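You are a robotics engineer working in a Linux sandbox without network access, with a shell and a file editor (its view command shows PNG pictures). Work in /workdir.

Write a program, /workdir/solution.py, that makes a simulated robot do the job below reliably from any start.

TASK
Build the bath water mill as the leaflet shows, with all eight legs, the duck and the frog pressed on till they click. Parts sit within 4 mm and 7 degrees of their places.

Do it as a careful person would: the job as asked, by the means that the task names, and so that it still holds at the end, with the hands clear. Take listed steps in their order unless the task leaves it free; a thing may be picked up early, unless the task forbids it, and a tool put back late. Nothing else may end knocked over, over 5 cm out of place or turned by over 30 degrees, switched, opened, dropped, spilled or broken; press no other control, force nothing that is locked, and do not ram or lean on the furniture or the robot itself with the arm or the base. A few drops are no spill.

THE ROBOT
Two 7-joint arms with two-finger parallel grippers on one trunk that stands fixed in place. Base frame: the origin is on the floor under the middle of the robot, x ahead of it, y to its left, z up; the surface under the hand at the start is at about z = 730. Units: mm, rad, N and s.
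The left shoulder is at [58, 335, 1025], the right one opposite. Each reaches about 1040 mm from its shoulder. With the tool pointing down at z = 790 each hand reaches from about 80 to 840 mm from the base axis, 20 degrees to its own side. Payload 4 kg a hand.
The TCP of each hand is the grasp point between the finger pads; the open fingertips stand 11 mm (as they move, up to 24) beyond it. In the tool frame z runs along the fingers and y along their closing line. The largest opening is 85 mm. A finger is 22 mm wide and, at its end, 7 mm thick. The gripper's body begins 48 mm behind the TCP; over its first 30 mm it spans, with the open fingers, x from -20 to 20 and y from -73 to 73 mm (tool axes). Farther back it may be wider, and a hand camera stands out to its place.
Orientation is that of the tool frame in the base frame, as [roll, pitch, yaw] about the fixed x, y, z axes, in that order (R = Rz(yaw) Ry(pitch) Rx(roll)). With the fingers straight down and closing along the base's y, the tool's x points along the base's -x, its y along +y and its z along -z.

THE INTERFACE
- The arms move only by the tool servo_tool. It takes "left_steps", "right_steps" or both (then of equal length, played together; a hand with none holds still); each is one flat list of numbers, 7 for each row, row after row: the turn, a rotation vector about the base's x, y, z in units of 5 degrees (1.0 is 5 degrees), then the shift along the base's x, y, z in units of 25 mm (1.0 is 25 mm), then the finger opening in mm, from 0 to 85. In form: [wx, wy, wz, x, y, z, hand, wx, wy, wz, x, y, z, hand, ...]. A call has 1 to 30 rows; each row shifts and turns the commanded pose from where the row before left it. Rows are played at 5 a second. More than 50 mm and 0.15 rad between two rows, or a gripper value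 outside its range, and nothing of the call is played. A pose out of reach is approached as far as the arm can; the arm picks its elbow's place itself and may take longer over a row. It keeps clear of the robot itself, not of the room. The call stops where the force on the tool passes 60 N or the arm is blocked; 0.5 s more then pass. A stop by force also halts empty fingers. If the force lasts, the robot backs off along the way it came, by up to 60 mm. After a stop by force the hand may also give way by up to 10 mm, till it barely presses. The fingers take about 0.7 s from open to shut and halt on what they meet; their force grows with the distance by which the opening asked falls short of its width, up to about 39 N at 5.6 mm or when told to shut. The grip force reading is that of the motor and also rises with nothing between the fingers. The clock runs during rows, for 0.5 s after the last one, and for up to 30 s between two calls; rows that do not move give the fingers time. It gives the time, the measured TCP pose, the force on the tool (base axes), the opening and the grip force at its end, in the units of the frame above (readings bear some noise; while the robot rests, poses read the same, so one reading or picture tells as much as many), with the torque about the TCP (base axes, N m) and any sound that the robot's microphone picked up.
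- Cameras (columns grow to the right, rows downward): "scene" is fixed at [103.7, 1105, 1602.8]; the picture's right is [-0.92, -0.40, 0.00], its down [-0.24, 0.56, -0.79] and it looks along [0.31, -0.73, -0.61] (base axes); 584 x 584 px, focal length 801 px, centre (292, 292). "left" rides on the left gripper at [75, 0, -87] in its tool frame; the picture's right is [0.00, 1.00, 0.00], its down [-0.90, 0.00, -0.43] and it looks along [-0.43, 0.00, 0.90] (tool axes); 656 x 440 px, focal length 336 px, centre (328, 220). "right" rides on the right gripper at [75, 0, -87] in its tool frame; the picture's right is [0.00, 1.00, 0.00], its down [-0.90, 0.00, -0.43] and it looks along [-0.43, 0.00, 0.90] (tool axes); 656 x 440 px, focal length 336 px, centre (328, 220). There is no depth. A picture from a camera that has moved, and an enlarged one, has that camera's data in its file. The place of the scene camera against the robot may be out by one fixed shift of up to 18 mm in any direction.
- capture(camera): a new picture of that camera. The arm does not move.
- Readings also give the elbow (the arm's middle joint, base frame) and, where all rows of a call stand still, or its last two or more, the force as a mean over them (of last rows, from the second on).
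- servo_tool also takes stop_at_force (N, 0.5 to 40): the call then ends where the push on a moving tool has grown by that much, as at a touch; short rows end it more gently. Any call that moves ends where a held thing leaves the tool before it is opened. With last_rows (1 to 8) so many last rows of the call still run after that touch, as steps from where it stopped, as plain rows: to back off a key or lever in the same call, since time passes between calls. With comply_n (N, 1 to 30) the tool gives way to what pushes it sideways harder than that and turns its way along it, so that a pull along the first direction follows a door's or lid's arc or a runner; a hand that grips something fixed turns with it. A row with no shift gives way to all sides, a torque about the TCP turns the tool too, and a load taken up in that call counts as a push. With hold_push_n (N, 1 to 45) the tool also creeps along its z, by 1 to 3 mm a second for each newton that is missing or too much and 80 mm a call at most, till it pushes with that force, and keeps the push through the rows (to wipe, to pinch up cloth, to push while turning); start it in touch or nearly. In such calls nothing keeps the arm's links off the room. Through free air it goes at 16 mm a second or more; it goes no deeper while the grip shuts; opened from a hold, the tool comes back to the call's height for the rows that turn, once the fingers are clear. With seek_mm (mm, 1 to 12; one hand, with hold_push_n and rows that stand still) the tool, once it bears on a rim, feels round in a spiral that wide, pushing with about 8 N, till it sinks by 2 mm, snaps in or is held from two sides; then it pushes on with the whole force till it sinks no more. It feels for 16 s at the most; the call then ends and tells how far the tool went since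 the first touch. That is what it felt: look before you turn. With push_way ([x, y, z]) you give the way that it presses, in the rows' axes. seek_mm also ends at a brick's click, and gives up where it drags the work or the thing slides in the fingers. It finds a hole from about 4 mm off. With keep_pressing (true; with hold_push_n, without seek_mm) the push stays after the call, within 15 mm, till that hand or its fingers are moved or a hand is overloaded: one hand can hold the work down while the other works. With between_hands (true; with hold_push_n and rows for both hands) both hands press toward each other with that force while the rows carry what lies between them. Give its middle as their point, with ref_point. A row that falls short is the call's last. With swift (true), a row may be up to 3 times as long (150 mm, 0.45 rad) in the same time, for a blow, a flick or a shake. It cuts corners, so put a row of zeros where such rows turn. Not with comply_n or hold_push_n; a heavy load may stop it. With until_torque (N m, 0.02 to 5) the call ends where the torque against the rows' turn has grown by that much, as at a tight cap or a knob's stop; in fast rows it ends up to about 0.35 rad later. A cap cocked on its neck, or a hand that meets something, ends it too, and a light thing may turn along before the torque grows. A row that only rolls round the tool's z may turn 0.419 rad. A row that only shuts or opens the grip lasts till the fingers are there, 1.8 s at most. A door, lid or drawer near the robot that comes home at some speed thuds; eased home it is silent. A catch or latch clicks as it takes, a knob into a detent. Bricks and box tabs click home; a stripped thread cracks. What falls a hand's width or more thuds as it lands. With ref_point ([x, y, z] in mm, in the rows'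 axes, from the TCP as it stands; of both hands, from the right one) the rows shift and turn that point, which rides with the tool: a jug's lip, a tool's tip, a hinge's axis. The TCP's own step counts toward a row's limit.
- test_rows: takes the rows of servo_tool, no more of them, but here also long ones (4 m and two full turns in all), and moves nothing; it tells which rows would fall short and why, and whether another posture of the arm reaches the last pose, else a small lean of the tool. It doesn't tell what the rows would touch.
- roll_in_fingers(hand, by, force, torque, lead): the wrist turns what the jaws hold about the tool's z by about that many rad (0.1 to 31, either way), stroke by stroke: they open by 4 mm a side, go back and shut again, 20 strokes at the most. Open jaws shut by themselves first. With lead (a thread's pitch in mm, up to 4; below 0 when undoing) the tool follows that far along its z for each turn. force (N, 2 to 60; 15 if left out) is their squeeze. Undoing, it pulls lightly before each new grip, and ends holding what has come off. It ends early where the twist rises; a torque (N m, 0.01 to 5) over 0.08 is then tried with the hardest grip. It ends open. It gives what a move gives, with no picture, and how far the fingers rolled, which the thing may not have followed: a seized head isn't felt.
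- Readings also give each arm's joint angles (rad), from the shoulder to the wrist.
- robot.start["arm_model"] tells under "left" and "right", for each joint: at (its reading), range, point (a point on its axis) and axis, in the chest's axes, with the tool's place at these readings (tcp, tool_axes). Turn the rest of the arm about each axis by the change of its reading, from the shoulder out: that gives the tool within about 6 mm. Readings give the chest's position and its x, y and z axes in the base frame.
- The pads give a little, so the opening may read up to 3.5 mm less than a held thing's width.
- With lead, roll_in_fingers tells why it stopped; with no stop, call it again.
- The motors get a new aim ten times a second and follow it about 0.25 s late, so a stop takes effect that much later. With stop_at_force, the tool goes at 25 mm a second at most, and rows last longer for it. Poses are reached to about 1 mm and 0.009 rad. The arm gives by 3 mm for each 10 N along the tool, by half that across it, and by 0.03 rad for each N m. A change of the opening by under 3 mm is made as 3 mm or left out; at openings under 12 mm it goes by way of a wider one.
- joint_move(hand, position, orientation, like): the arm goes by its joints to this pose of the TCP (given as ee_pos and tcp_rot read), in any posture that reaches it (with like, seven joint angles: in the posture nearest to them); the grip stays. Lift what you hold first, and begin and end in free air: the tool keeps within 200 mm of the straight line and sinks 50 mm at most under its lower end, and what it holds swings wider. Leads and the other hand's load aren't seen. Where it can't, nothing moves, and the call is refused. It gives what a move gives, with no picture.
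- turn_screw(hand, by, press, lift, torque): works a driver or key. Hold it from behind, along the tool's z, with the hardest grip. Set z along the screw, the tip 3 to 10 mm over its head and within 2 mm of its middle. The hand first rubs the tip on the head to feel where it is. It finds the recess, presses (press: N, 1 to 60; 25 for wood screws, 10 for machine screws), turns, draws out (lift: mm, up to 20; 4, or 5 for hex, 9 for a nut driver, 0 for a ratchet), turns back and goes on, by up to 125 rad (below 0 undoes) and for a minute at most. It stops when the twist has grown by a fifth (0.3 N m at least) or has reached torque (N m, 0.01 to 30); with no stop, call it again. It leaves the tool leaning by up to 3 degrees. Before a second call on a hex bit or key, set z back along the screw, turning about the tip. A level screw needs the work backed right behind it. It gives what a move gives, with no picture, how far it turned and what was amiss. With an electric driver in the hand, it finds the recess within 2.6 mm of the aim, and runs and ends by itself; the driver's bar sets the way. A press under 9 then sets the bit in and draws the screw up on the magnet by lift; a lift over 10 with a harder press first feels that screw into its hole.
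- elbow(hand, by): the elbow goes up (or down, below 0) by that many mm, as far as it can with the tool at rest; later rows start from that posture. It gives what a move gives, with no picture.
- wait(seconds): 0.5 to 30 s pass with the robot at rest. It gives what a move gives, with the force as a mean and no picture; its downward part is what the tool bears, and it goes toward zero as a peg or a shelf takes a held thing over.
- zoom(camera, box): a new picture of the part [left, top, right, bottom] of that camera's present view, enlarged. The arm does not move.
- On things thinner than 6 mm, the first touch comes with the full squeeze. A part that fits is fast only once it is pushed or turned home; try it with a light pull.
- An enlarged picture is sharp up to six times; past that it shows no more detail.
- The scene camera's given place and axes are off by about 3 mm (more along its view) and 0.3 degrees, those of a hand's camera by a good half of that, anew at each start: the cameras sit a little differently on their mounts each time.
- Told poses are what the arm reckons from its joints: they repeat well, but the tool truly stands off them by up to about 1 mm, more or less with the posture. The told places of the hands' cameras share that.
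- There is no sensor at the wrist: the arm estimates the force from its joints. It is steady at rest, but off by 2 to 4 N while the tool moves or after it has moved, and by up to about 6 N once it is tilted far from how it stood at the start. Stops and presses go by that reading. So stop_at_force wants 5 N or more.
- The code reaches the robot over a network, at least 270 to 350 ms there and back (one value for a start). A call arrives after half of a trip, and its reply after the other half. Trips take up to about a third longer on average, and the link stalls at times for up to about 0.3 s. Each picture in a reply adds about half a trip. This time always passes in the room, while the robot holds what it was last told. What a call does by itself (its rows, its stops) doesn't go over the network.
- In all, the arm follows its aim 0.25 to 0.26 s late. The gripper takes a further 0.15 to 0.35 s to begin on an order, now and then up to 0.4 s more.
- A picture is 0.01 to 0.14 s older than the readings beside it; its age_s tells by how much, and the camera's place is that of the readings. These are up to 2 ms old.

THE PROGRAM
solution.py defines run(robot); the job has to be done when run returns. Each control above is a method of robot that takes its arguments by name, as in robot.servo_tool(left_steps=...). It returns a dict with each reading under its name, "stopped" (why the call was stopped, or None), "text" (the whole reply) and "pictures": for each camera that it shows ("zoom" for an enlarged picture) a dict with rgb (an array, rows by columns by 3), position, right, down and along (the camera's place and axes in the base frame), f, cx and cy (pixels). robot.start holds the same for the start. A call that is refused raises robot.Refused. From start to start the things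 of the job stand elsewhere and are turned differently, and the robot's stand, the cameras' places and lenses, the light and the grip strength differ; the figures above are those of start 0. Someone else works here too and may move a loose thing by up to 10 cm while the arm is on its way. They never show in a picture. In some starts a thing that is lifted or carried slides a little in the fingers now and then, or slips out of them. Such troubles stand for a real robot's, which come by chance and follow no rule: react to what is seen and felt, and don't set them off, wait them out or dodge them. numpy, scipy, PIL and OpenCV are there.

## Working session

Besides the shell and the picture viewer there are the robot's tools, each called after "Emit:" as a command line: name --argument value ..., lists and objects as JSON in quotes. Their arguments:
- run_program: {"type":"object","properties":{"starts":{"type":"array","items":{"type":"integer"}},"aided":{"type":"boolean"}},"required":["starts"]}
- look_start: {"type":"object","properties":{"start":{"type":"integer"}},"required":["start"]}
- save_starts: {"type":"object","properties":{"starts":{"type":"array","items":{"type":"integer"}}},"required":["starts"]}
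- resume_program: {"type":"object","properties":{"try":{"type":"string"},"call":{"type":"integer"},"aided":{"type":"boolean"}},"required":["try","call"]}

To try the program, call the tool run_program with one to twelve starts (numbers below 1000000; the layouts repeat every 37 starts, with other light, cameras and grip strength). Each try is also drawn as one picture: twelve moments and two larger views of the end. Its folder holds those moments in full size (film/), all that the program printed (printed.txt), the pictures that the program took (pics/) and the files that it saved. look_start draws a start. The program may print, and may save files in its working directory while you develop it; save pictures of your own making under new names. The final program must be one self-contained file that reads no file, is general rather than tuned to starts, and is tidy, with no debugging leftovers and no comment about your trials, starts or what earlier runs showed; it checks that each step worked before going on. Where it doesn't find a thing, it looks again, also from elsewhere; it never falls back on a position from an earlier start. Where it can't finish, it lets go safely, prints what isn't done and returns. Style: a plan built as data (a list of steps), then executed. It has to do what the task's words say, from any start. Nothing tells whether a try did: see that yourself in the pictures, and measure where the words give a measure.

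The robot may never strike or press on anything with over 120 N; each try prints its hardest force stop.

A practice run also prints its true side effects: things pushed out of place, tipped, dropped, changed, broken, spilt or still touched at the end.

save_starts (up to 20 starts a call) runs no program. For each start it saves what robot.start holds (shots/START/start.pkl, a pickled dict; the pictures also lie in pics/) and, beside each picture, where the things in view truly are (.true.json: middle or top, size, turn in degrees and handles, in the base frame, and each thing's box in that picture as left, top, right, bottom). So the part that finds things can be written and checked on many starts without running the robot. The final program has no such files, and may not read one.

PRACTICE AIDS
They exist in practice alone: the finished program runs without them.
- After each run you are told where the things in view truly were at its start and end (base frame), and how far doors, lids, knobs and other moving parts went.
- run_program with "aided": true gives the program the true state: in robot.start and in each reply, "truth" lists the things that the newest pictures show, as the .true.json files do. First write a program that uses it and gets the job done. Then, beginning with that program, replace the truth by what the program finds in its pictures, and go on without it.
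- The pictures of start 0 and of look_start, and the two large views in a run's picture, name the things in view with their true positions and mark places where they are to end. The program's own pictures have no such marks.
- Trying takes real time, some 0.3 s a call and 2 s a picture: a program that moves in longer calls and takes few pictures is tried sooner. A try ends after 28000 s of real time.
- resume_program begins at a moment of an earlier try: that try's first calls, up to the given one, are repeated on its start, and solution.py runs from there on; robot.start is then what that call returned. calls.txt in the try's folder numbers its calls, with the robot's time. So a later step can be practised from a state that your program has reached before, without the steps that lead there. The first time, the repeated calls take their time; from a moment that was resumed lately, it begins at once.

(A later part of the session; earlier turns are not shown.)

```bash
cd /workdir; cat dev/o9.py; cat dev/footer.py; cat dev/world.py; cat dev/rec.py
```

```text
from world import *
for run in sys.argv[1:]:
    R=Rec(run); n=0; t0=time.time()
    for r in [r for r in R.r if r['tag']=='measure']:
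        V=R.views(r); tool=r['views'][0][3][0][1]; t=Thing(KN[r['kind']],r['start']); n+=1
        f,s=fit_in_hand(t,tool,inverse(tool)@r['start'],V,R.others(r))
        if s: print(run[4:],r['call'],r['kind'],len(V),f'{f.share:.2f}/{f.count}',point(f.pose,t.shape.middle)-point(r['pose'],t.shape.middle),apart(f.pose,r['pose'])[1].round(),'(was slid)' if R.get(r['call'],'measureSLID') else '')
    print(run,n,round(time.time()-t0))

# ================= DEV ONLY
import contextlib,sys,time,pickle,traceback,os
np.set_printoptions(suppress=True,precision=1,linewidth=200)
_S={'n':0,'pic':0,'t':0,'truth':[],'rec':[],'call':0}
def _log(*a): print(f"[{_S['t']:.0f} c{_S['call']}]",*a,flush=True)
_call=Hand.call
def _c(self,control,**k):
    _S['call']+=1
    try: r=getattr(self.robot,control)
    except Exception: raise
    class W:
        Refused=self.robot.Refused
    rob=self.robot; box={}
    def f(**kk):
        try: box['r']=r(**kk)
        except rob.Refused as e: _log('REFUSED',self.side,control,str(e)[:80],self.read('joint angles').round(2).tolist(),np.round(kk.get('like',[]),2).tolist(),self.tool[:3,3],np.round(kk.get('position',[]))); _S['call']-=1; raise
        return box['r']
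    w=W(); setattr(w,control,f); self.robot=w
    try: return _call(self,control,**k)
    finally:
        self.robot=rob; r=box.get('r')
        if r:
            _S['t']=r.get('time',_S['t'])
            if r.get('truth'):
                _S['truth']=r['truth']
                for t in r['truth']:
                    for nm in('frog','duck','base'):
                        if nm in t['name']: _S[nm]=(_S['call'],t)
            for p in r['pictures'].values(): _S['pic']+=1; p['idx']=_S['call']
            extra=[l for l in r['text'].split('\n') if not l.startswith(('left_','right_','chest','time'))]
            if control not in('capture','zoom') and (r['stopped'] or 'seek_mm' in k or any('heard' in l or 'reach' in l or 'short' in l for l in extra)):
                _log('   !',self.side,control,str(r['stopped'])[:70],' / '.join(l for l in extra if not l.startswith(('stopped','left joints','right joints')))[:120],self.tool[:3,3],self.read('ft_force'))
Hand.call=_c
_vo=Hand.view_of
def _v(self,p):
    v=_vo(self,p); v.idx=p.get('idx'); v.gain=self.gain; v.hs=[(round(float(2*abs(s[0].corners[:,1]).min())),t) for s,t in p['hands']]; return v
Hand.view_of=_v
_fit=fit
def _true(shape,where):
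    c=point(where,shape.middle); T=[t for t in _S['truth'] if np.linalg.norm(t['centre']-c)<25]
    if not T: return ''
    t=min(T,key=lambda t:np.linalg.norm(t['centre']-c)); return f"true[{t['name'][-8:]}] d={c-t['centre']} tilt={t.get('tilt')} yaw={t.get('yaw')}"
def _save(tag,shape,start,f,views,others):
    ims=[]
    for v,d in zip(views,list(f.drifts)+[np.zeros(3)]*3):
        im=np.clip(v.rgb,0,255).astype('u1').copy()
        for u in v.pixels(outline(shape,shifted(f.pose,d),v,v.covers(others))[0]): cv2.circle(im,(int(u[0]*16),int(u[1]*16)),14,(255,0,255),-1,cv2.LINE_AA,4)
        ims.append(im)
    if ims: cv2.imwrite(f"f{_S['call']:04d}_{tag}{len(_S['rec'])%10}.jpg",np.hstack(ims)[...,::-1],[1,85])
    _S['rec'].append(dict(call=_S['call'],tag=tag,kind=next((k.name for k in CONTENTS if k.shape is shape),None),start=start,pose=f.pose,views=[(v.idx,v.camera,v.gain,v.hs) for v in views],others=[(t.kind.name,t.pose) for t in others],table=_S.get('table')))
def fit(shape,start,views,others=(),*a,**k):
    f=_fit(shape,start,views,others,*a,**k); who=sys._getframe(1).f_code.co_name
    if who=='watch' and len(views)==1: return f
    _S['sh']=f.share
    if who in('measure','measureSLID','watch','check','confirm'):
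        _log(f'   {who} {f.share:.2f}/{f.count} mv={point(f.pose,shape.middle)-point(start,shape.middle)} rot={np.degrees(log_rot(f.pose[:3,:3]@start[:3,:3].T))}',np.array(f.drifts).ravel() if who=='watch' else _true(shape,f.pose))
        _save(who,shape,start,f,views,others)
    return f
_fih=fit_in_hand
def fit_in_hand(thing,tool,grip,views,others):
    f,slid=_fih(thing,tool,grip,views,others); who='measure'+'SLID'*slid; start=tool@grip; shape=thing.shape
    _log(f'   {who} {f.share:.2f}/{f.count} mv={point(f.pose,shape.middle)-point(start,shape.middle)} rot={np.degrees(log_rot(f.pose[:3,:3]@start[:3,:3].T))}',_true(shape,f.pose))
    _save(who,shape,start,f,views,others); return f,slid
_refine=refine
def refine(kind,where,views,others,*a,**k):
    f=_refine(kind,where,views,others,*a,**k); who=sys._getframe(1).f_code.co_name
    if who=='inspect' or (who=='confirm' and f.share>_S['sh']+.1):
        _log(f'   {who}-refine {kind.name} {f.share:.2f}/{f.count} mv={point(f.pose,kind.shape.middle)-point(where,kind.shape.middle)} turn={apart(where@kind.twins,f.pose)[1].min():.0f} z={f.pose[:3,2].round(2).tolist()}',_true(kind.shape,f.pose))
        _save(who+kind.name[:3],kind.shape,where,f._replace(drifts=[]),views,others)
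    return f
def _wrap(cls,name,say):
    f=getattr(cls,name)
    def g(self,*a,**k):
        r=f(self,*a,**k); m=say(self,r,*a,**k)
        if m: _log(m)
        return r
    setattr(cls,name,g)
_pu=Job.pick_up
def _p(s,m):
    _log(f"MOVE {s.to_do()[0].kind.name}: {m.hand.side} {m.thing.kind.name} at {m.thing.middle} z{m.thing.pose[2,2]:.1f} cost {m.cost:.1f} w{m.width} gap {m.gap} tilt {angle((m.thing.pose@m.grasp)[:3,2],-EZ):.0f} lean {angle(m.grasp[:3,2],-EZ):.0f} rest {None if m.rest is None else (m.rest[:3,3].round().tolist(),float(round(m.rest[2,2],1)))}")
    _S['table']=s.table.corners; return _pu(s,m)
Job.pick_up=_p
_wrap(Hand,'fingers',lambda s,r,o:o==0 and f"   shut {s.read('grip_width')} F {s.read('ft_force')}")
_wrap(Hand,'press',lambda s,r,n,**k:f"   press {n} {k} clicked={s.held.clicked} at {s.tool[:3,3]} F {s.read('ft_force')}")
def _chk(s,r,h,t,st):
    p=[x for x in _S['rec'] if x['call']==_S['call'] and x['tag']=='check'][0]['pose']
    return f"{'DONE' if t.step else 'DOUBT'} {t.kind.name} local {(inverse(s.base.pose)@p)[:3,3]} err {np.array(apart(nearest_twin(t.kind,s.seat(st),p),p))} todo {len(s.to_do())} cpu {time.process_time():.0f} real {time.time()-_S['t0']:.0f}"
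_wrap(Job,'check',_chk)
_wrap(Job,'tidy_mill',lambda s,m,st: (st not in s.to_do()) and f'BOOKED {st.kind.name}')
_pf=Job.push_free
def _q(s,k):
    _log('MOVE push',k.thing.kind.name); _pf(s,k); _log('   pushed',k.thing.middle)
Job.push_free=_q
_wrap(Bench,'routes',lambda s,r,h,rl,g: len(r)!=1 and f'   via {len(r)}')
_wrap(Bench,'unwind',lambda s,r,h,rl: f'   UNWIND {h.side} {h.posture.round(2).tolist()} {h.tool[:3,3]}')
_wrap(Bench,'take_stock',lambda s,r,v:'STOCK '+' '.join(f"{t.kind.name[:3]}:{'NONE' if t.pose is None else t.middle.round().astype(int).tolist()}" for t in s.things))
_lg=Job.let_go
def _l(self,hand):
    _log('   let go at',hand.tool[:3,3],'F',hand.read('ft_force'),'part',(inverse(self.base.pose)@hand.held.pose)[:3,3]); return _lg(self,hand)
Job.let_go=_l
_wd=Job.withdraw
def _w(s):
    if not s.to_do() and _S['truth']:
        t=next(t for t in s.things if t.kind is FROG); h=s.hands[int(t.middle[1]<0)]; views=[]
        with contextlib.suppress(Mishap):
            tools=viewpoints(t.middle,(170,210,260),(15,35,55)); sights=(tools@MOUNT)[:,:3,3]-t.middle
            rays=t.middle+unit(sights)[:,None]*np.arange(25,200,6)[:,None]
            cost=20*(s.relief(t).height(rays)>rays[...,2]).any(1)+np.linalg.norm(sights,axis=1)/40
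            for k in range(3):
                j=s.face(h,tools,cost); views.append(h.view(t.middle,35)); cost=cost+np.interp(angle(sights,sights[j]),(0,34,35),(12,3,0))
            f=_fit(t.shape,t.pose,views,s.known(t),(3,3,30,3,3,3)); _save('frog',t.shape,t.pose,f,views,s.known(t))
            tb=_S['base'][1]['yaw']; hd=lambda T:np.degrees(np.arctan2(T[1,0],T[0,0]))
            _log('TRUTH',f"frog {f.share:.2f} yaw {(hd(f.pose)+90-tb+180)%360-180:.1f} base {(hd(s.base.pose)-tb+180)%360-180:.1f}")
    _wd(s)
Job.withdraw=_w
def _state(s):
    return dict(things=[(t.pose,t.step and PLAN.index(t.step),t.clicked) for t in s.things],table=s.table.corners,
      hands=[dict(mount=h.mount,gain=h.gain,post=h.post,post_bones=h.post_bones,bias=h.bias,opening=h.opening,lens=dict(f=h.lens['f'],cx=h.lens['cx'],cy=h.lens['cy'],rgb=np.zeros((440,656,0)))) for h in s.hands],
      start={k:v for k,v in s.hands[0].readings.items() if k in('arm_model','chest position','chest axes')})
_adv=Job.advance
def _a(s,st):
    _S.setdefault('states',{})[_S['call']]=_state(s); return _adv(s,st)
Job.advance=_a
if 'RESUME' in globals():
    import base64
    _ST=pickle.loads(base64.b64decode(RESUME)); _S['call']=_ST['call']; _init=Job.__init__; _sv=Job.survey
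    def _i(s,robot,plan):
        class R:
            def __getattr__(_,k): return getattr(robot,k)
        r=R(); r.start={**robot.start,**_ST['start'],'pictures':dict(left=None,right=None)}
        g=globals(); keep=g['camera_mount'],g['wood_gain']; g['camera_mount']=g['wood_gain']=lambda p:None
        _init(s,r,plan); g['camera_mount'],g['wood_gain']=keep
        for h,d in zip(s.hands,_ST['hands']): h.__dict__.update(d)
        for t,(T,k,c) in zip(s.things,_ST['things']): t.pose,t.step,t.clicked=T,None if k is None else PLAN[k],c
        s.table=solid(WOOD,_ST['table'])
    def _s(s):
        if not s.surveys: s.surveys=1
        else: _sv(s)
    Job.__init__=_i; Job.survey=_s
_run=run
def run(robot):
    _S['t0']=time.time()
    with open('log.txt','w') as f, contextlib.redirect_stdout(f):
        try: _run(robot)
        except Exception: traceback.print_exc(file=f)
        _log('END real',round(time.time()-_S['t0']))
    pickle.dump(_S['rec'],open('rec.pkl','wb')); pickle.dump(_S.get('states'),open('states.pkl','wb'))
    L=open('log.txt').read().split('\n')
    print(sum('DONE' in l for l in L),'done;',' '.join(l for l in L if l.startswith(('Step','Stopped','Trace','The mill')))[:300],*[l.split('TRUTH')[1] for l in L if 'TRUTH' in l],L[-2])
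import os
from rec import *
class FR:
    Refused=ValueError
    def __init__(s,n): s.start=pickle.load(open(f'/workdir/shots/{n}/start.pkl','rb'))
def job_at(run,call,tag=''):
    R=Rec(run); n=int(R.d.split('start')[1]); r=R.get(call,tag)[-1]; b=Job(FR(n),PLAN)
    for name,T in r['others']+[(r['kind'],r['pose'])]:
        t=next(t for t in b.things if t.kind.name==name and t.pose is None); t.pose=T
    b.me=t
    for st in PLAN:
        for t in b.loose():
            if t.kind is st.kind and apart(b.seat(st),t.pose)[0]<4: t.step=st; break
    f=f'/workdir/tmp/world{n}.pkl'
    b.table=solid(WOOD,pickle.load(open(f,'rb'))[1] if os.path.exists(f) else r['table']); b.choose_posts()
    for h in b.hands: place(h,h.post)
    return b
def place(h,T):
    c,s=h.ease(T[None],0); q,_,e=h.chain.postures(T[None]); s=s[0]
    h.readings.update({f'{h.side}_ee_pos':T[:3,3],f'{h.side}_tcp_rot':Rotation.from_matrix(T[:3,:3]).as_euler('xyz'),f'{h.side}_joint angles':q[0,s],f'{h.side}_elbow':e[0,s]})
from lib import *
KN={k.name:k for k in CONTENTS}
class Rec:
    def __init__(s,run):
        s.d=sorted(glob.glob(f'/workdir/runs/{run}*'),key=len)[0]; s.r=pickle.load(open(s.d+'/rec.pkl','rb'))
        s.calls=[l.split() for l in open(s.d+'/calls.txt') if l[0].isdigit()]
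        pc=[int(c[0]) for c in s.calls if c[3] in('capture','zoom')]
        fs=sorted((f for f in glob.glob(s.d+'/pics/*.png') if not f.split('/')[-1].startswith('000_')),key=lambda f:int(f.split('/')[-1].split('_')[0]))
        ref=[int(l.split()[1][1:-1]) for l in open(s.d+'/log.txt') if 'REFUSED' in l] if int(s.d.split('/')[-1][:3])<19 else []
        for x in ref: pc=[c+(c>=x) for c in pc]
        s.files=dict(zip(pc,fs))
    def views(s,r):
        out=[]
        for i,c,g,hs in r['views']:
            v=View(load(s.files[i]),c,g); v.hands=[x for w,t in hs for x in silhouettes([a for a,_ in gripper(w)],t,v)]; out.append(v)
        return out
    def others(s,r): return [Thing(KN[n],T) for n,T in r['others']]
    def get(s,call,tag=''): return [r for r in s.r if r['call']==call and r['tag'].startswith(tag)]
```

```bash
cd /workdir; cat src/60_bench.py
```

```text
# ---------------------------------------------------------------- the table as the robot knows it

CONTENTS = [LEAFLET, BASE, LEG_BOARD, WHEEL_BOARD, DECK, ORANGE_WHEEL, PINK_WHEEL, BEAM, BEAM, HOPPER, HOPPER, DUCK,
            *[RED_LEG] * 4, *[GREEN_LEG] * 4, FROG]
HOVERS = np.array([25, 50, 80, 110, 140, 180, 230])


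class Bench:
    """Keeps track of all things, looks at them, and moves the hands through free air."""

    def __init__(self, robot):
        readings = dict(robot.start)
        self.hands = [Hand(robot, side, readings) for side in ('left', 'right')]
        self.hands[0].other, self.hands[1].other = self.hands[1], self.hands[0]
        self.things = [Thing(kind) for kind in CONTENTS]
        self.base, self.table, self.surveys = self.things[CONTENTS.index(BASE)], None, 0

    def known(self, *without):
        return [t for t in self.things if t.pose is not None and t not in without]

    def loose(self):
        return [t for t in self.known() if t.kind in HANDLING and t.step is None]

    def built(self):
        return [self.base] + [t for t in self.things if t.step is not None]

    def relief(self, *without):
        return Relief(self.known(*without, *(hand.held for hand in self.hands)))

    def put_mill(self, where):
        change = where @ inverse(self.base.pose)
        for thing in self.built():
            thing.pose = change @ thing.pose
        self.base.pose = where

    # -- moving

    def hovers(self, hand, relief, tool, like):
        """Free ways out from a tool pose, up or up and back: (length, pose, the posture there nearest to like)."""
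        found = [(0, tool, like)]
        for way, extra in ((EZ, 0), (unit(EZ - 1.5 * tool[:3, 2] * (1, 1, 0)), 20)):
            tools = shifted(tool, np.outer(HOVERS, way))
            postures, room, _ = hand.chain.postures(tools)
            nearest = (np.abs(postures - like).sum(-1) + 99 * (room < 0.05)).argmin(1)
            free = np.minimum.accumulate(relief.clearance(shifted(tool, np.outer(np.arange(0, 231, 5), way)), hand.body))
            found += [(mm + extra, tools[i], postures[i, k]) for i, (mm, k) in enumerate(zip(HOVERS, nearest))
                      if room[i, k] > 0.05 and np.abs(postures[i, k] - like).max() < 1.2
                      and (not extra or (way[2] < 0.98 and free[mm // 5] >= free[0]))]
        return found

    def is_free(self, hand, relief, path, spare=15):
        """Whether a line of postures keeps off the other arm and the trunk, and so many mm above all things."""
        tools, elbows, _ = hand.chain.forward(path)
        bones = hand.chain.bones(tools, elbows)
        least = min(ARMS_APART - 35 + spare, separation(hand.bones, hand.other.bones) - 5)
        return (separation(bones, hand.other.bones).min() > least and bones[:, 6:, 0].min() > 115 + spare
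                and relief.clearance(shifted(tools, -spare * EZ), hand.body).min() > 4)

    def route(self, hand, relief, tool, posture, goal):
        """The lowest way up, across by the joints and down to a pose: (pose to rise to, posture to go to), or None."""
        postures, room, _ = hand.chain.postures(goal[None])
        swivel = hand.ease(goal[None], 0)[1][0]
        ends = self.hovers(hand, relief, goal, postures[0, swivel]) if room[0, swivel] > 0.05 else []
        pairs = itertools.product(self.hovers(hand, relief, tool, posture), ends)
        for (_, above, start), (_, _, end) in sorted(pairs, key=lambda pair: pair[0][0] + pair[1][0]):
            if self.is_free(hand, relief, line(start, end)):
                return above, end
        return None

    def routes(self, hand, relief, goal):
        """One route to a pose, or else two by way of a place high up, or none."""
        direct = self.route(hand, relief, hand.tool, hand.posture, goal)
        if direct:
            return [direct]
        places = grid((480, 380), (0, -130, 130), [1060]) + goal[1, 3] * EY
        for via in [*pose(places, goal[:3, :3]), pose((430, 280 * hand.sign, 1080), DOWN)]:
            first = self.route(hand, relief, hand.tool, hand.posture, via)
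            second = first and self.route(hand, relief, hand.chain.forward(first[1])[0], first[1], goal)
            if second:
                return [first, second]
        return []

    def cross(self, hand, relief, above, end):
        """Follows a route; tells whether it could."""
        if apart(hand.tool, above)[0] > 5:
            hand.glide(above)
        path = line(hand.posture, end)
        pieces = np.array_split(path[1:], int(np.abs(end - hand.posture)[:6].max() / 0.9) + 1)
        return self.is_free(hand, relief, path, 5) and all(map(hand.swing, pieces))

    def unwind(self, hand, relief):
        """Rises a little, and brings the arm into a roomy posture for the same tool pose."""
        hand.back_off(30)
        (postures,), (room,), _ = hand.chain.postures(hand.tool[None])
        for k in np.argsort(0.05 * np.abs(postures - hand.posture).sum(1) - np.minimum(room, 0.3)):
            if room[k] > 0 and self.is_free(hand, relief, line(hand.posture, postures[k]), 5) and hand.swing(postures[k:k + 1]):
                return

    def travel(self, hand, goal, guard=None):
        """Takes a hand to a pose, from above."""
        relief = self.relief()
        for _ in range(4):
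            routes = self.routes(hand, relief, goal)
            if routes and all(self.cross(hand, relief, *route) for route in routes):
                return hand.go(goal, guard=guard)
            self.unwind(hand, relief)
        hand.shunned.append(goal)
        raise Mishap(f'no free way for the {hand.side} hand')

    def choose_posts(self):
        """Each hand's post is off to its side, from where its camera sees the mill."""
        for hand in self.hands:
            tools = viewpoints(self.base.middle + 70 * EZ, (480, 560, 640), (52, 60), hand.sign * np.arange(85, 126, 10), (0,))
            outward = hand.sign * tools[:, 1, 3]
            hand.other.post, kept = None, hand.other.post
            cost, swivel = hand.ease(tools, 0)
            hand.other.post = kept
            cost += np.abs(outward - 430) / 60 + 9 * (self.relief().clearance(shifted(tools, -60 * EZ), hand_skin(WIDE)) < 4)
            k = cost.argmin()
            hand.post, hand.bias = tools[k], None
            hand.post_bones = hand.chain.bones(tools[k], hand.chain.postures(tools[k:k + 1])[2][0, swivel[k]])

    def park(self, hand):
        if max(apart(hand.tool, hand.post)) > 8:
            self.travel(hand, hand.post)
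        if hand.held is None:
            hand.fingers(WIDE)

    # -- looking

    def overview(self):
        """Pictures from a lattice of places high over the table, a little elsewhere each time."""
        free = [hand for hand in self.hands if hand.held is None]
        dx, dy = [(0, 0), (-50, 70), (40, -60)][self.surveys % 3]
        columns = (450, 150) if len(free) == 2 else (400, 140, -80)
        places = [(x, y) for k, x in enumerate((310, 460, 610)) for y in (columns if k % 2 == 0 else columns[::-1])]
        views = []
        for hand in self.hands:
            if self.surveys:
                self.park(hand)
            else:
                hand.go(pose((450, 450 * hand.sign, HIGH + 20), DOWN), 45)
        for hand in free:
            pictures = []
            for x, y in places:
                goal = pose((x + dx, (y + dy) * hand.sign, HIGH), DOWN)
                if self.surveys and not pictures:
                    self.travel(hand, goal)
                hand.glide(goal, 45)
                pictures.append(hand.picture())
            if self.surveys:
                self.park(hand)
            else:
                hand.gain = wood_gain(pictures)
                hand.glide(pose((450, 450 * hand.sign, HIGH + 20), DOWN), 45)
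            views += map(hand.view_of, pictures)
        self.surveys += 1
        return views

    def take_stock(self, views):
        """Finds again what was known, and searches for the rest."""
        votes = Votes(views, 92 + max([t.middle[2] - TABLE for t in self.built()[1:]], default=0))
        self.table = self.table or votes.table()
        votes.keep_over(self.table)
        held = [hand.held for hand in self.hands]
        for thing in self.things:
            if thing.step is None and thing not in held:
                self.locate(thing, views, votes)
            if thing.pose is not None:
                votes.strike_out(thing)
        for thing in self.loose():
            if thing not in held:
                thing.pose = refine(thing.kind, thing.pose, views, self.known(thing), COARSE[2:]).pose

    def locate(self, thing, views, votes):
        kind, found = thing.kind, None
        others = self.known(thing) if thing is not self.base else self.known(*self.built())
        if thing.pose is not None:
            found = refine(kind, thing.pose, views, self.known(thing))
            if found.count < 30 or (kind not in HANDLING and thing is not self.base):
                return
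        if found is None or found.share < 0.7 * kind.sure:
            again = search(kind, votes, views, others)
            found = again if found is None or found.share < kind.sure / 2 or (again and again.share > found.share) else found
        if thing is self.base and thing.pose is not None:
            if found:
                self.put_mill(front_forward(found.pose, views))
        else:
            thing.pose = found and (front_forward(found.pose, views) if thing is self.base else found.pose)

    def survey(self):
        """Looks over the whole table, again from elsewhere while something is missing."""
        for _ in range(3):
            self.take_stock(self.overview())
            if self.base.pose is None:
                self.surveys = 0
                continue
            self.choose_posts()
            if all(t.pose is not None for t in self.things if t.kind in HANDLING):
                return

    def inspect(self, thing, hand=None):
        """Looks closely at a loose thing and its neighbours from two sides."""
        middle, views = thing.middle, []
        hand = hand or self.hands[int(middle[1] < 0)]
        tools = viewpoints(middle, thing.shape.reach + np.array([190, 280]), (26, 38))
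        sights = (tools @ MOUNT)[:, :3, 3] - middle
        rays = middle + unit(sights)[:, None] * np.arange(20, 200, 6)[:, None]
        cost = 4 * (self.relief(thing).height(rays) > rays[..., 2]).any(1) + np.linalg.norm(sights, axis=1) / 40
        for _ in range(2):
            k = self.face(hand, tools, cost)
            views.append(hand.view(middle, thing.shape.reach + 35))
            cost += np.interp(angle(sights, sights[k]), (0, 44, 45), (12, 3, 0))
        near = sorted((t for t in self.loose() if np.linalg.norm(t.middle - middle) < thing.shape.reach + 35),
                      key=lambda t: t is thing)
        for each in near:
            found = refine(each.kind, each.pose, views, self.known(each))
            if found.share > 0.6 * each.kind.sure and found.count > 40:
                each.pose = found.pose
            elif each is thing:
                thing.pose = None
                raise Mishap(f'the {thing.kind.name} is not where it was')

    def watch(self, hand):
        """The mill as this hand's camera and that of the other, at its post, see it; both views are brought into
        line. While the hand is empty it has the better view, and sets the other camera's bias."""
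        mill, observer = self.built(), hand.other
        middle = self.base.middle + (max(t.middle[2] for t in mill) - TABLE + 25) / 2 * EZ
        views = [hand.view(), observer.view(middle, 145)]
        views[1].shift(0 if observer.bias is None else observer.bias)
        rigid = [t for t in mill if t.step is None or t.step.clicks]
        shape, others = joined([(t.shape, inverse(self.base.pose) @ t.pose) for t in rigid]), self.known(*rigid)
        start = shifted(self.base.pose, (TABLE - self.base.pose[2, 3]) * EZ)
        found = fit(shape, start, views[1:], others, FLAT)
        if hand.held is None:
            found = fit(shape, found.pose, views, others, FLAT, COARSE[1:], slack=(0.5, 3 if observer.bias is None else 1))
        else:
            found = fit(shape, found.pose, views, others, FLAT, FINE, slack=(0.7, 0.4), depth=0.004)
        if found.share < 0.45:
            raise Lost('the mill is not where it was')
        views[1].shift(found.drifts[0] - found.drifts[1])
        for view, doubt in zip(views, found.doubts):
            view.doubt = doubt + 0.15 ** 2 * np.eye(3)
        if hand.held is None:
            observer.bias = (0 if observer.bias is None else observer.bias) + found.drifts[0] - found.drifts[1]
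        self.put_mill(shifted(found.pose, found.drifts[0]))
        return views

    def face(self, hand, tools, extra=0):
        """Goes to the handiest of some viewpoints; tells which."""
        cost, swivel = hand.ease(tools, 0)
        cost += np.where(self.relief().clearance(shifted(tools, -25 * EZ), hand_skin(WIDE)) > 4, extra, np.inf)
        postures = hand.chain.postures(tools)[0][np.arange(len(tools)), swivel]
        k = np.argmin(cost + 0.6 * np.abs(postures - hand.posture).max(1))
        self.park(hand.other)
        self.travel(hand, tools[k])
        return k

    def look_at_mill(self, hand):
        self.face(hand, viewpoints(self.base.middle + 30 * EZ, (290, 350), (15, 30)))
        return self.watch(hand)
```

```bash
cd /workdir; cat src/70_job.py
```

```text
# ---------------------------------------------------------------- the job

class Step:
    """One part to put on: the leaflet's step, the kind of part, its seat in the frame of the base, whether it clicks."""

    def __init__(self, number, kind, at, clicks=False, facing=0):
        self.number, self.kind, self.seat, self.clicks = number, kind, pose(at, turn(EZ, facing)), clicks


POSTS = [(x, y + CENTRE_LINE) for x, y in CORNERS]
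BEAM_LEVEL = BASE_TOP + LEG_LENGTH
DECK_LEVEL = BEAM_LEVEL + BEAM_HEIGHT + LEG_LENGTH
HOPPER_LEVEL = DECK_LEVEL + DECK_THICKNESS - HOPPER_STEM
PLAN = [
    *(Step(2, RED_LEG, (x, y, BASE_TOP), clicks=True) for x, y in POSTS),
    *(Step(3, BEAM, (0, CENTRE_LINE + y, BEAM_LEVEL)) for y in (-BEAM_GAP, BEAM_GAP)),
    Step(4, ORANGE_WHEEL, (-NOTCH, CENTRE_LINE, BEAM_LEVEL + AXLE_SEAT)),
    Step(4, PINK_WHEEL, (NOTCH, CENTRE_LINE, BEAM_LEVEL + AXLE_SEAT)),
    *(Step(5, GREEN_LEG, (x, y, BEAM_LEVEL + BEAM_HEIGHT), clicks=True) for x, y in POSTS),
    Step(6, DECK, (0, CENTRE_LINE, DECK_LEVEL)),
    *(Step(7, HOPPER, (x, CENTRE_LINE, HOPPER_LEVEL)) for x in (-HOPPER_HOLE, HOPPER_HOLE)),
    Step(8, FROG, (*FROG_STUD, BASE_TOP), clicks=True, facing=-90),
    Step(8, DUCK, (0, CENTRE_LINE, DECK_LEVEL + PEDESTAL), clicks=True, facing=-90),
]

TRIES, PLACE_MM, PLACE_DEGREES = 14, 4.5, 6


class Stuck(Exception):
    """The job cannot go on."""


class Job(Bench):
    """Carries out a plan."""

    def __init__(self, robot, plan):
        super().__init__(robot)
        self.plan = plan

    def seat(self, step):
        return self.base.pose @ step.seat

    def to_do(self):
        return [step for step in self.plan if not any(t.step is step for t in self.things)]

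    def on_mill(self, thing):
        return np.all(np.abs(point(inverse(self.base.pose), thing.middle)[:2]) < (128, 83))

    def is_home(self, thing, where, step):
        """Whether a part, seen at that pose, is as the step wants it."""
        mm, degrees = apart(nearest_twin(thing.kind, self.seat(step), where), where)
        return thing.clicked and mm < 2 * PLACE_MM if step.clicks else mm < PLACE_MM and degrees < PLACE_DEGREES

    def book(self, thing, step):
        thing.step, thing.pose = step, nearest_twin(thing.kind, self.seat(step), thing.pose)

    # -- choosing

    def options(self, thing, *gone):
        return Options(self.hands, self.relief(*gone), self.relief(thing, *gone), thing)

    def parts_for(self, step):
        return [t for t in self.loose() if t.kind is step.kind]

    def choose(self, step, parts, *gone):
        """The best move that takes one of these parts to the step's seat, or to a rest on the way there."""
        seat, options = self.seat(step), [self.options(t, *gone) for t in parts]
        moves = [o.direct(seat) for o in options]
        if min((m.cost for m in moves if m), default=np.inf) > 2 * REGRASP:
            options.sort(key=lambda o: o.picks.min())
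            moves += [o.by_rest(self.table, seat) for o in options[:2]]
        return min(filter(None, moves), key=lambda m: m.cost, default=None)

    def put_aside(self, thing):
        return self.options(thing).by_rest(self.table)

    def make_room(self, step, enough):
        """A move that takes away a loose thing near the step's seat or parts; with enough, one that frees the way."""
        parts = self.parts_for(step)
        spots = np.concatenate([apply(t.pose, t.shape.corners) for t in parts] + [self.seat(step)[None, :3, 3]])
        gaps = {t: t.shape.beyond(spots, t.pose).min() for t in self.loose() if t not in parts}
        for thing in sorted((t for t in gaps if gaps[t] < 90), key=gaps.get):
            if self.put_aside(thing) and (not enough or self.choose(step, parts, thing)):
                self.inspect(thing)
                move = self.put_aside(thing)
                if move:
                    return move
        return None

    def tidy_mill(self, step):
        """Looks at loose parts on the mill: books those that are home, and gives a move for one that isn't."""
        for thing in [t for t in self.loose() if self.on_mill(t)]:
            self.inspect(thing)
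            home = [s for s in self.to_do() if s.kind is thing.kind and self.is_home(thing, thing.pose, s)]
            if home:
                self.book(thing, home[0])
                continue
            thing.clicked = False
            move = (thing.kind is step.kind and step in self.to_do() and self.choose(step, [thing])) or self.put_aside(thing)
            if move:
                return move
        return None

    def next_move(self, step):
        """A move towards a step, planned on a close look at the part that it takes; None if no part can be taken."""
        parts, seen = self.parts_for(step), []
        if not parts:
            raise Lost(f'no loose {step.kind.name} is known')
        while True:
            move = self.choose(step, seen[-1:]) or self.choose(step, parts)
            unseen = [t for t in ([move.thing] if move else parts) if t not in seen]
            if not unseen:
                return move
            seen.append(unseen[0])
            self.inspect(unseen[0], move and move.hand)

    def next_push(self, step):
        pushes = [best_push(self.hands, self.relief(), self.relief(t), self.table, t) for t in self.parts_for(step)]
        return min(filter(None, pushes), key=lambda push: push.cost, default=None)

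    # -- handling

    def headway(self, tool):
        """How far above a pose the open hand is clear of everything."""
        heights = np.arange(40, 200, 10)
        return heights[np.argmax(self.relief().clearance(shifted(tool, np.outer(heights - 8, EZ)), hand_skin(WIDE)) > 4)]

    def confirm(self, hand, thing):
        """A last look from above the grasp, which makes sure that the part still lies there."""
        views, others = [hand.view(thing.middle, thing.shape.reach + 15)], self.known(thing)
        found = fit(thing.shape, thing.pose, views, others, (1.5, 1.5, 1.5, 1.5, 1.5, 0.5), COARSE[1:], slack=0.2)
        rival = refine(thing.kind, thing.pose, views, others, spread=(1.5, 1.5, 30, 30, 30, 0.5))
        moved = rival.share > found.share + 0.1 and not thing.kind.alike(rival.pose, thing.pose, 4, 10)
        if moved or (found.count > 40 and found.share < 0.35):
            thing.pose = rival.pose if moved else thing.pose
            raise Mishap(f'the {thing.kind.name} has moved')
        thing.pose = found.pose

    def pick_up(self, move):
        hand, thing = move.hand, move.thing
        self.park(hand.other)
        if move.rest is None and hand.other.bias is None:
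            self.look_at_mill(hand)
        hand.fingers(WIDE)
        goal = thing.pose @ move.grasp
        self.travel(hand, shifted(goal, self.headway(goal) * EZ))
        self.confirm(hand, thing)
        goal, hand.gap = thing.pose @ move.grasp, min(move.gap, RELEASE_GAP)
        hand.fingers(move.width + 2 * move.gap)
        hand.go(shifted(goal, 30 * EZ), guard=10)
        if not hand.glide(goal, 3, guard=7) and apart(hand.tool, goal)[0] > 2.5:
            hand.shunned.append(goal)
            raise Mishap(f'the fingers met something by the {thing.kind.name}')
        hand.fingers(0)
        if not -7 < hand.width - move.width < 6:
            hand.shunned.append(goal)
            hand.fingers(max(move.width, hand.width) + 2 * move.gap)
            raise Mishap(f'the fingers missed the {thing.kind.name}')
        hand.held, hand.grip = thing, pinched(thing.kind, inverse(hand.tool) @ thing.pose, inverse(move.grasp))
        hand.first_grip = hand.grip
        hand.rise(12, 4)
        hand.rise(40)
        self.measure(hand, [hand.view()])

    def push_free(self, push):
        """Pushes a part that the fingers cannot get round into the open."""
        _, hand, thing, start, way = push
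        self.park(hand.other)
        hand.fingers(0)
        self.travel(hand, shifted(start, 30 * EZ), guard=10)
        hand.go(start, 3, guard=7)
        hand.shunned.append(start)
        hand.glide(shifted(start, STROKE * way), 3, guard=8)
        thing.pose = shifted(thing.pose, max((hand.tool[:3, 3] - start[:3, 3]) @ way - RUN_UP, 0) * way)
        hand.glide(shifted(hand.tool, -RUN_UP * way), 4, guard=8)
        hand.rise(self.headway(hand.tool))
        hand.fingers(WIDE)

    def measure(self, hand, views):
        """Finds how the held part sits in the fingers, which it may have slid in; tells whether it was seen."""
        thing = hand.held
        found, slid = fit_in_hand(thing, hand.tool, hand.first_grip, views, self.known(thing))
        if found.share < 0.25:
            return False
        thing.pose, hand.grip = found.pose, inverse(hand.tool) @ found.pose
        if slid and len(views) > 1:
            hand.first_grip = hand.grip
        return True

    def holding_pose(self, hand, targets):
        """The best tool pose that has the held part at one of the targets, or None."""
        grasp = Grasps(inverse(hand.grip)[None], np.array([hand.width + 1]), np.zeros(1), None)
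        cost, twin, _ = grasp_costs([hand], self.relief(), targets, hand.held.kind.twins, grasp, (hand.gap - 1,), 35)
        k = cost.argmin()
        return targets[k] @ hand.held.kind.twins[twin.flat[k]] @ grasp.pose[0] if np.isfinite(cost.flat[k]) else None

    def let_go(self, hand):
        hand.held = None
        hand.fingers(hand.width + 2 + 2 * hand.gap)
        hand.rise(15, 4)
        hand.rise(self.headway(hand.tool))
        hand.fingers(WIDE)

    def set_down(self, hand, rest=None):
        """Leaves the held part at a rest; without one, or if that can't be, at any."""
        thing = hand.held
        goal = None if rest is None else self.holding_pose(hand, rest[None])
        if goal is None:
            goal = self.holding_pose(hand, rest_poses(thing.kind, self.relief(), self.table))
        if goal is None:
            raise Stuck(f'no room to put the {thing.kind.name} down')
        rest = goal @ hand.grip
        self.travel(hand, shifted(goal, 30 * EZ), guard=10)
        self.measure(hand, [hand.view()])
        goal, unloaded = nearest_twin(thing.kind, rest, thing.pose) @ inverse(hand.grip), hand.read('ft_force')[2]
        hand.shunned.append(goal)
        hand.go(shifted(goal, 14 * EZ), guard=8)
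        hand.glide(shifted(goal, -2.5 * EZ), 1.2, guard=5)
        if hand.tool[2, 3] - goal[2, 3] > 3:
            hand.press(8)
        hand.ease_off(unloaded)
        self.let_go(hand)

    def line_up(self, hand, step, height):
        """Brings the held part to that height straight over its seat, by sight; gives the tool pose that seats it."""
        thing = hand.held
        for _ in range(6):
            if not self.measure(hand, self.watch(hand)):
                raise Mishap(f'the {thing.kind.name} is not to be seen in the fingers')
            target = nearest_twin(thing.kind, self.seat(step), thing.pose)
            miss = apply(shifted(target, height * EZ), thing.shape.corners) - apply(thing.pose, thing.shape.corners)
            goal = target @ inverse(hand.grip)
            if np.all(np.abs(miss) < (0.6, 0.6, 1.5)):
                break
            hand.go(shifted(goal, height * EZ), 4, guard=8)
        return goal

    def slide_on(self, hand, goal, seek):
        """Lowers the held part till it is seated, feeling for the way in if it catches; tells whether it is."""
        hand.glide(goal, 1.2, guard=6)
        for short, options in ((2.5, {}), (5, {'seek_mm': seek})):
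            if hand.tool[2, 3] - goal[2, 3] > short and not hand.held.clicked:
                hand.press(10, **options)
        return hand.held.clicked or abs(hand.tool[2, 3] - goal[2, 3]) < 5

    def fit_part(self, hand, step):
        """Puts the held part on its seat, and presses it home if it is one that clicks."""
        thing, rise = hand.held, HANDLING[step.kind].rise
        goal = self.holding_pose(hand, self.seat(step)[None])
        if goal is None:
            raise Mishap(f'the {thing.kind.name} is not held fit for its seat')
        self.travel(hand, shifted(goal, (rise + 14) * EZ), guard=10)
        for seek in (2.5, 3.5, 4.5):
            goal, unloaded = self.line_up(hand, step, rise), hand.read('ft_force')[2]
            seated = self.slide_on(hand, goal, seek)
            for newtons in (22, 28, 34) if seated and step.clicks else ():
                if not thing.clicked:
                    hand.press(newtons)
            hand.ease_off(unloaded)
            if thing.clicked or (seated and not step.clicks):
                self.let_go(hand)
                return self.check(hand, thing, step)
            hand.go(shifted(goal, (rise + 2) * EZ), 4)
        hand.shunned.append(goal)
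        raise Mishap(f'the {thing.kind.name} does not go onto its seat')

    def check(self, hand, placed, step):
        """Books the part if it is seen on its seat; so too the topmost of the parts that are only laid on."""
        views = self.watch(hand)
        self.book(placed, step)
        laid = [t for t in self.built()[1:] if not t.step.clicks]
        laid = [t for t in laid if t.step.number == max(u.step.number for u in laid) and t is not placed]
        for thing in [placed] + laid:
            found = fit(thing.shape, thing.pose, views, self.known(thing), (3, 3, 3, 2, 2, 2), depth=0.005)
            if (thing is placed or found.count > 100) and not (found.share > 0.35 and self.is_home(thing, found.pose, thing.step)):
                thing.step, thing.pose = None, found.pose

    def recover(self, lost):
        """Gets the hands free and empty after a mishap."""
        for hand in self.hands:
            if hand.held is not None and hand.held.clicked:
                self.let_go(hand)
            hand.back_off(40)
            if hand.held is not None:
                self.measure(hand, [hand.view()])
        if lost:
            self.survey()
        for hand in self.hands:
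            if hand.held is not None:
                self.park(hand.other)
                self.set_down(hand)

    def advance(self, step):
        """Makes one move towards a step."""
        move = self.tidy_mill(step)
        if move is None and step not in self.to_do():
            return
        move = move or self.next_move(step) or self.make_room(step, True) or self.next_push(step) or self.make_room(step, False)
        if move is None:
            raise Lost(f'no way to take a {step.kind.name}')
        if isinstance(move, Push):
            self.push_free(move)
            return
        self.pick_up(move)
        if move.rest is None:
            self.fit_part(move.hand, step)
        else:
            self.set_down(move.hand, move.rest)

    def execute(self):
        """Works through the plan in the leaflet's order; like parts go to their farthest seats first."""
        self.survey()
        if self.base.pose is None:
            raise Stuck('the base is not to be found')
        groups = itertools.groupby(self.plan, lambda step: step.kind)
        self.plan = [step for _, group in groups for step in sorted(group, key=lambda s: -self.seat(s)[0, 3])]
        tries, trouble, known = Counter(), None, 0
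        while self.to_do():
            step = self.to_do()[0]
            tries[step] += 1
            if tries[step] > TRIES:
                raise Stuck(f'the {step.kind.name} would not go on')
            try:
                if trouble:
                    self.recover(isinstance(trouble, Lost) or len(self.known()) < known)
                trouble, known = None, len(self.known())
                self.advance(step)
            except Mishap as mishap:
                trouble = mishap
                print(f'Step {step.number}: {mishap}.')

    def withdraw(self):
        """Puts down what is still held, and takes the hands clear."""
        for hand in self.hands:
            for _ in range(3):
                with contextlib.suppress(Mishap, Stuck):
                    if hand.held is not None:
                        self.recover(False)
                    if hand.post is not None:
                        self.park(hand)


def run(robot):
    job = Job(robot, PLAN)
    try:
        job.execute()
    except (Stuck, Mishap) as trouble:
        print(f'Stopped: {trouble}.')
    job.withdraw()
    for step in job.to_do():
        print(f'Not done: step {step.number}, the {step.kind.name}.')
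    if not job.to_do():
        print('The mill is built.')
```

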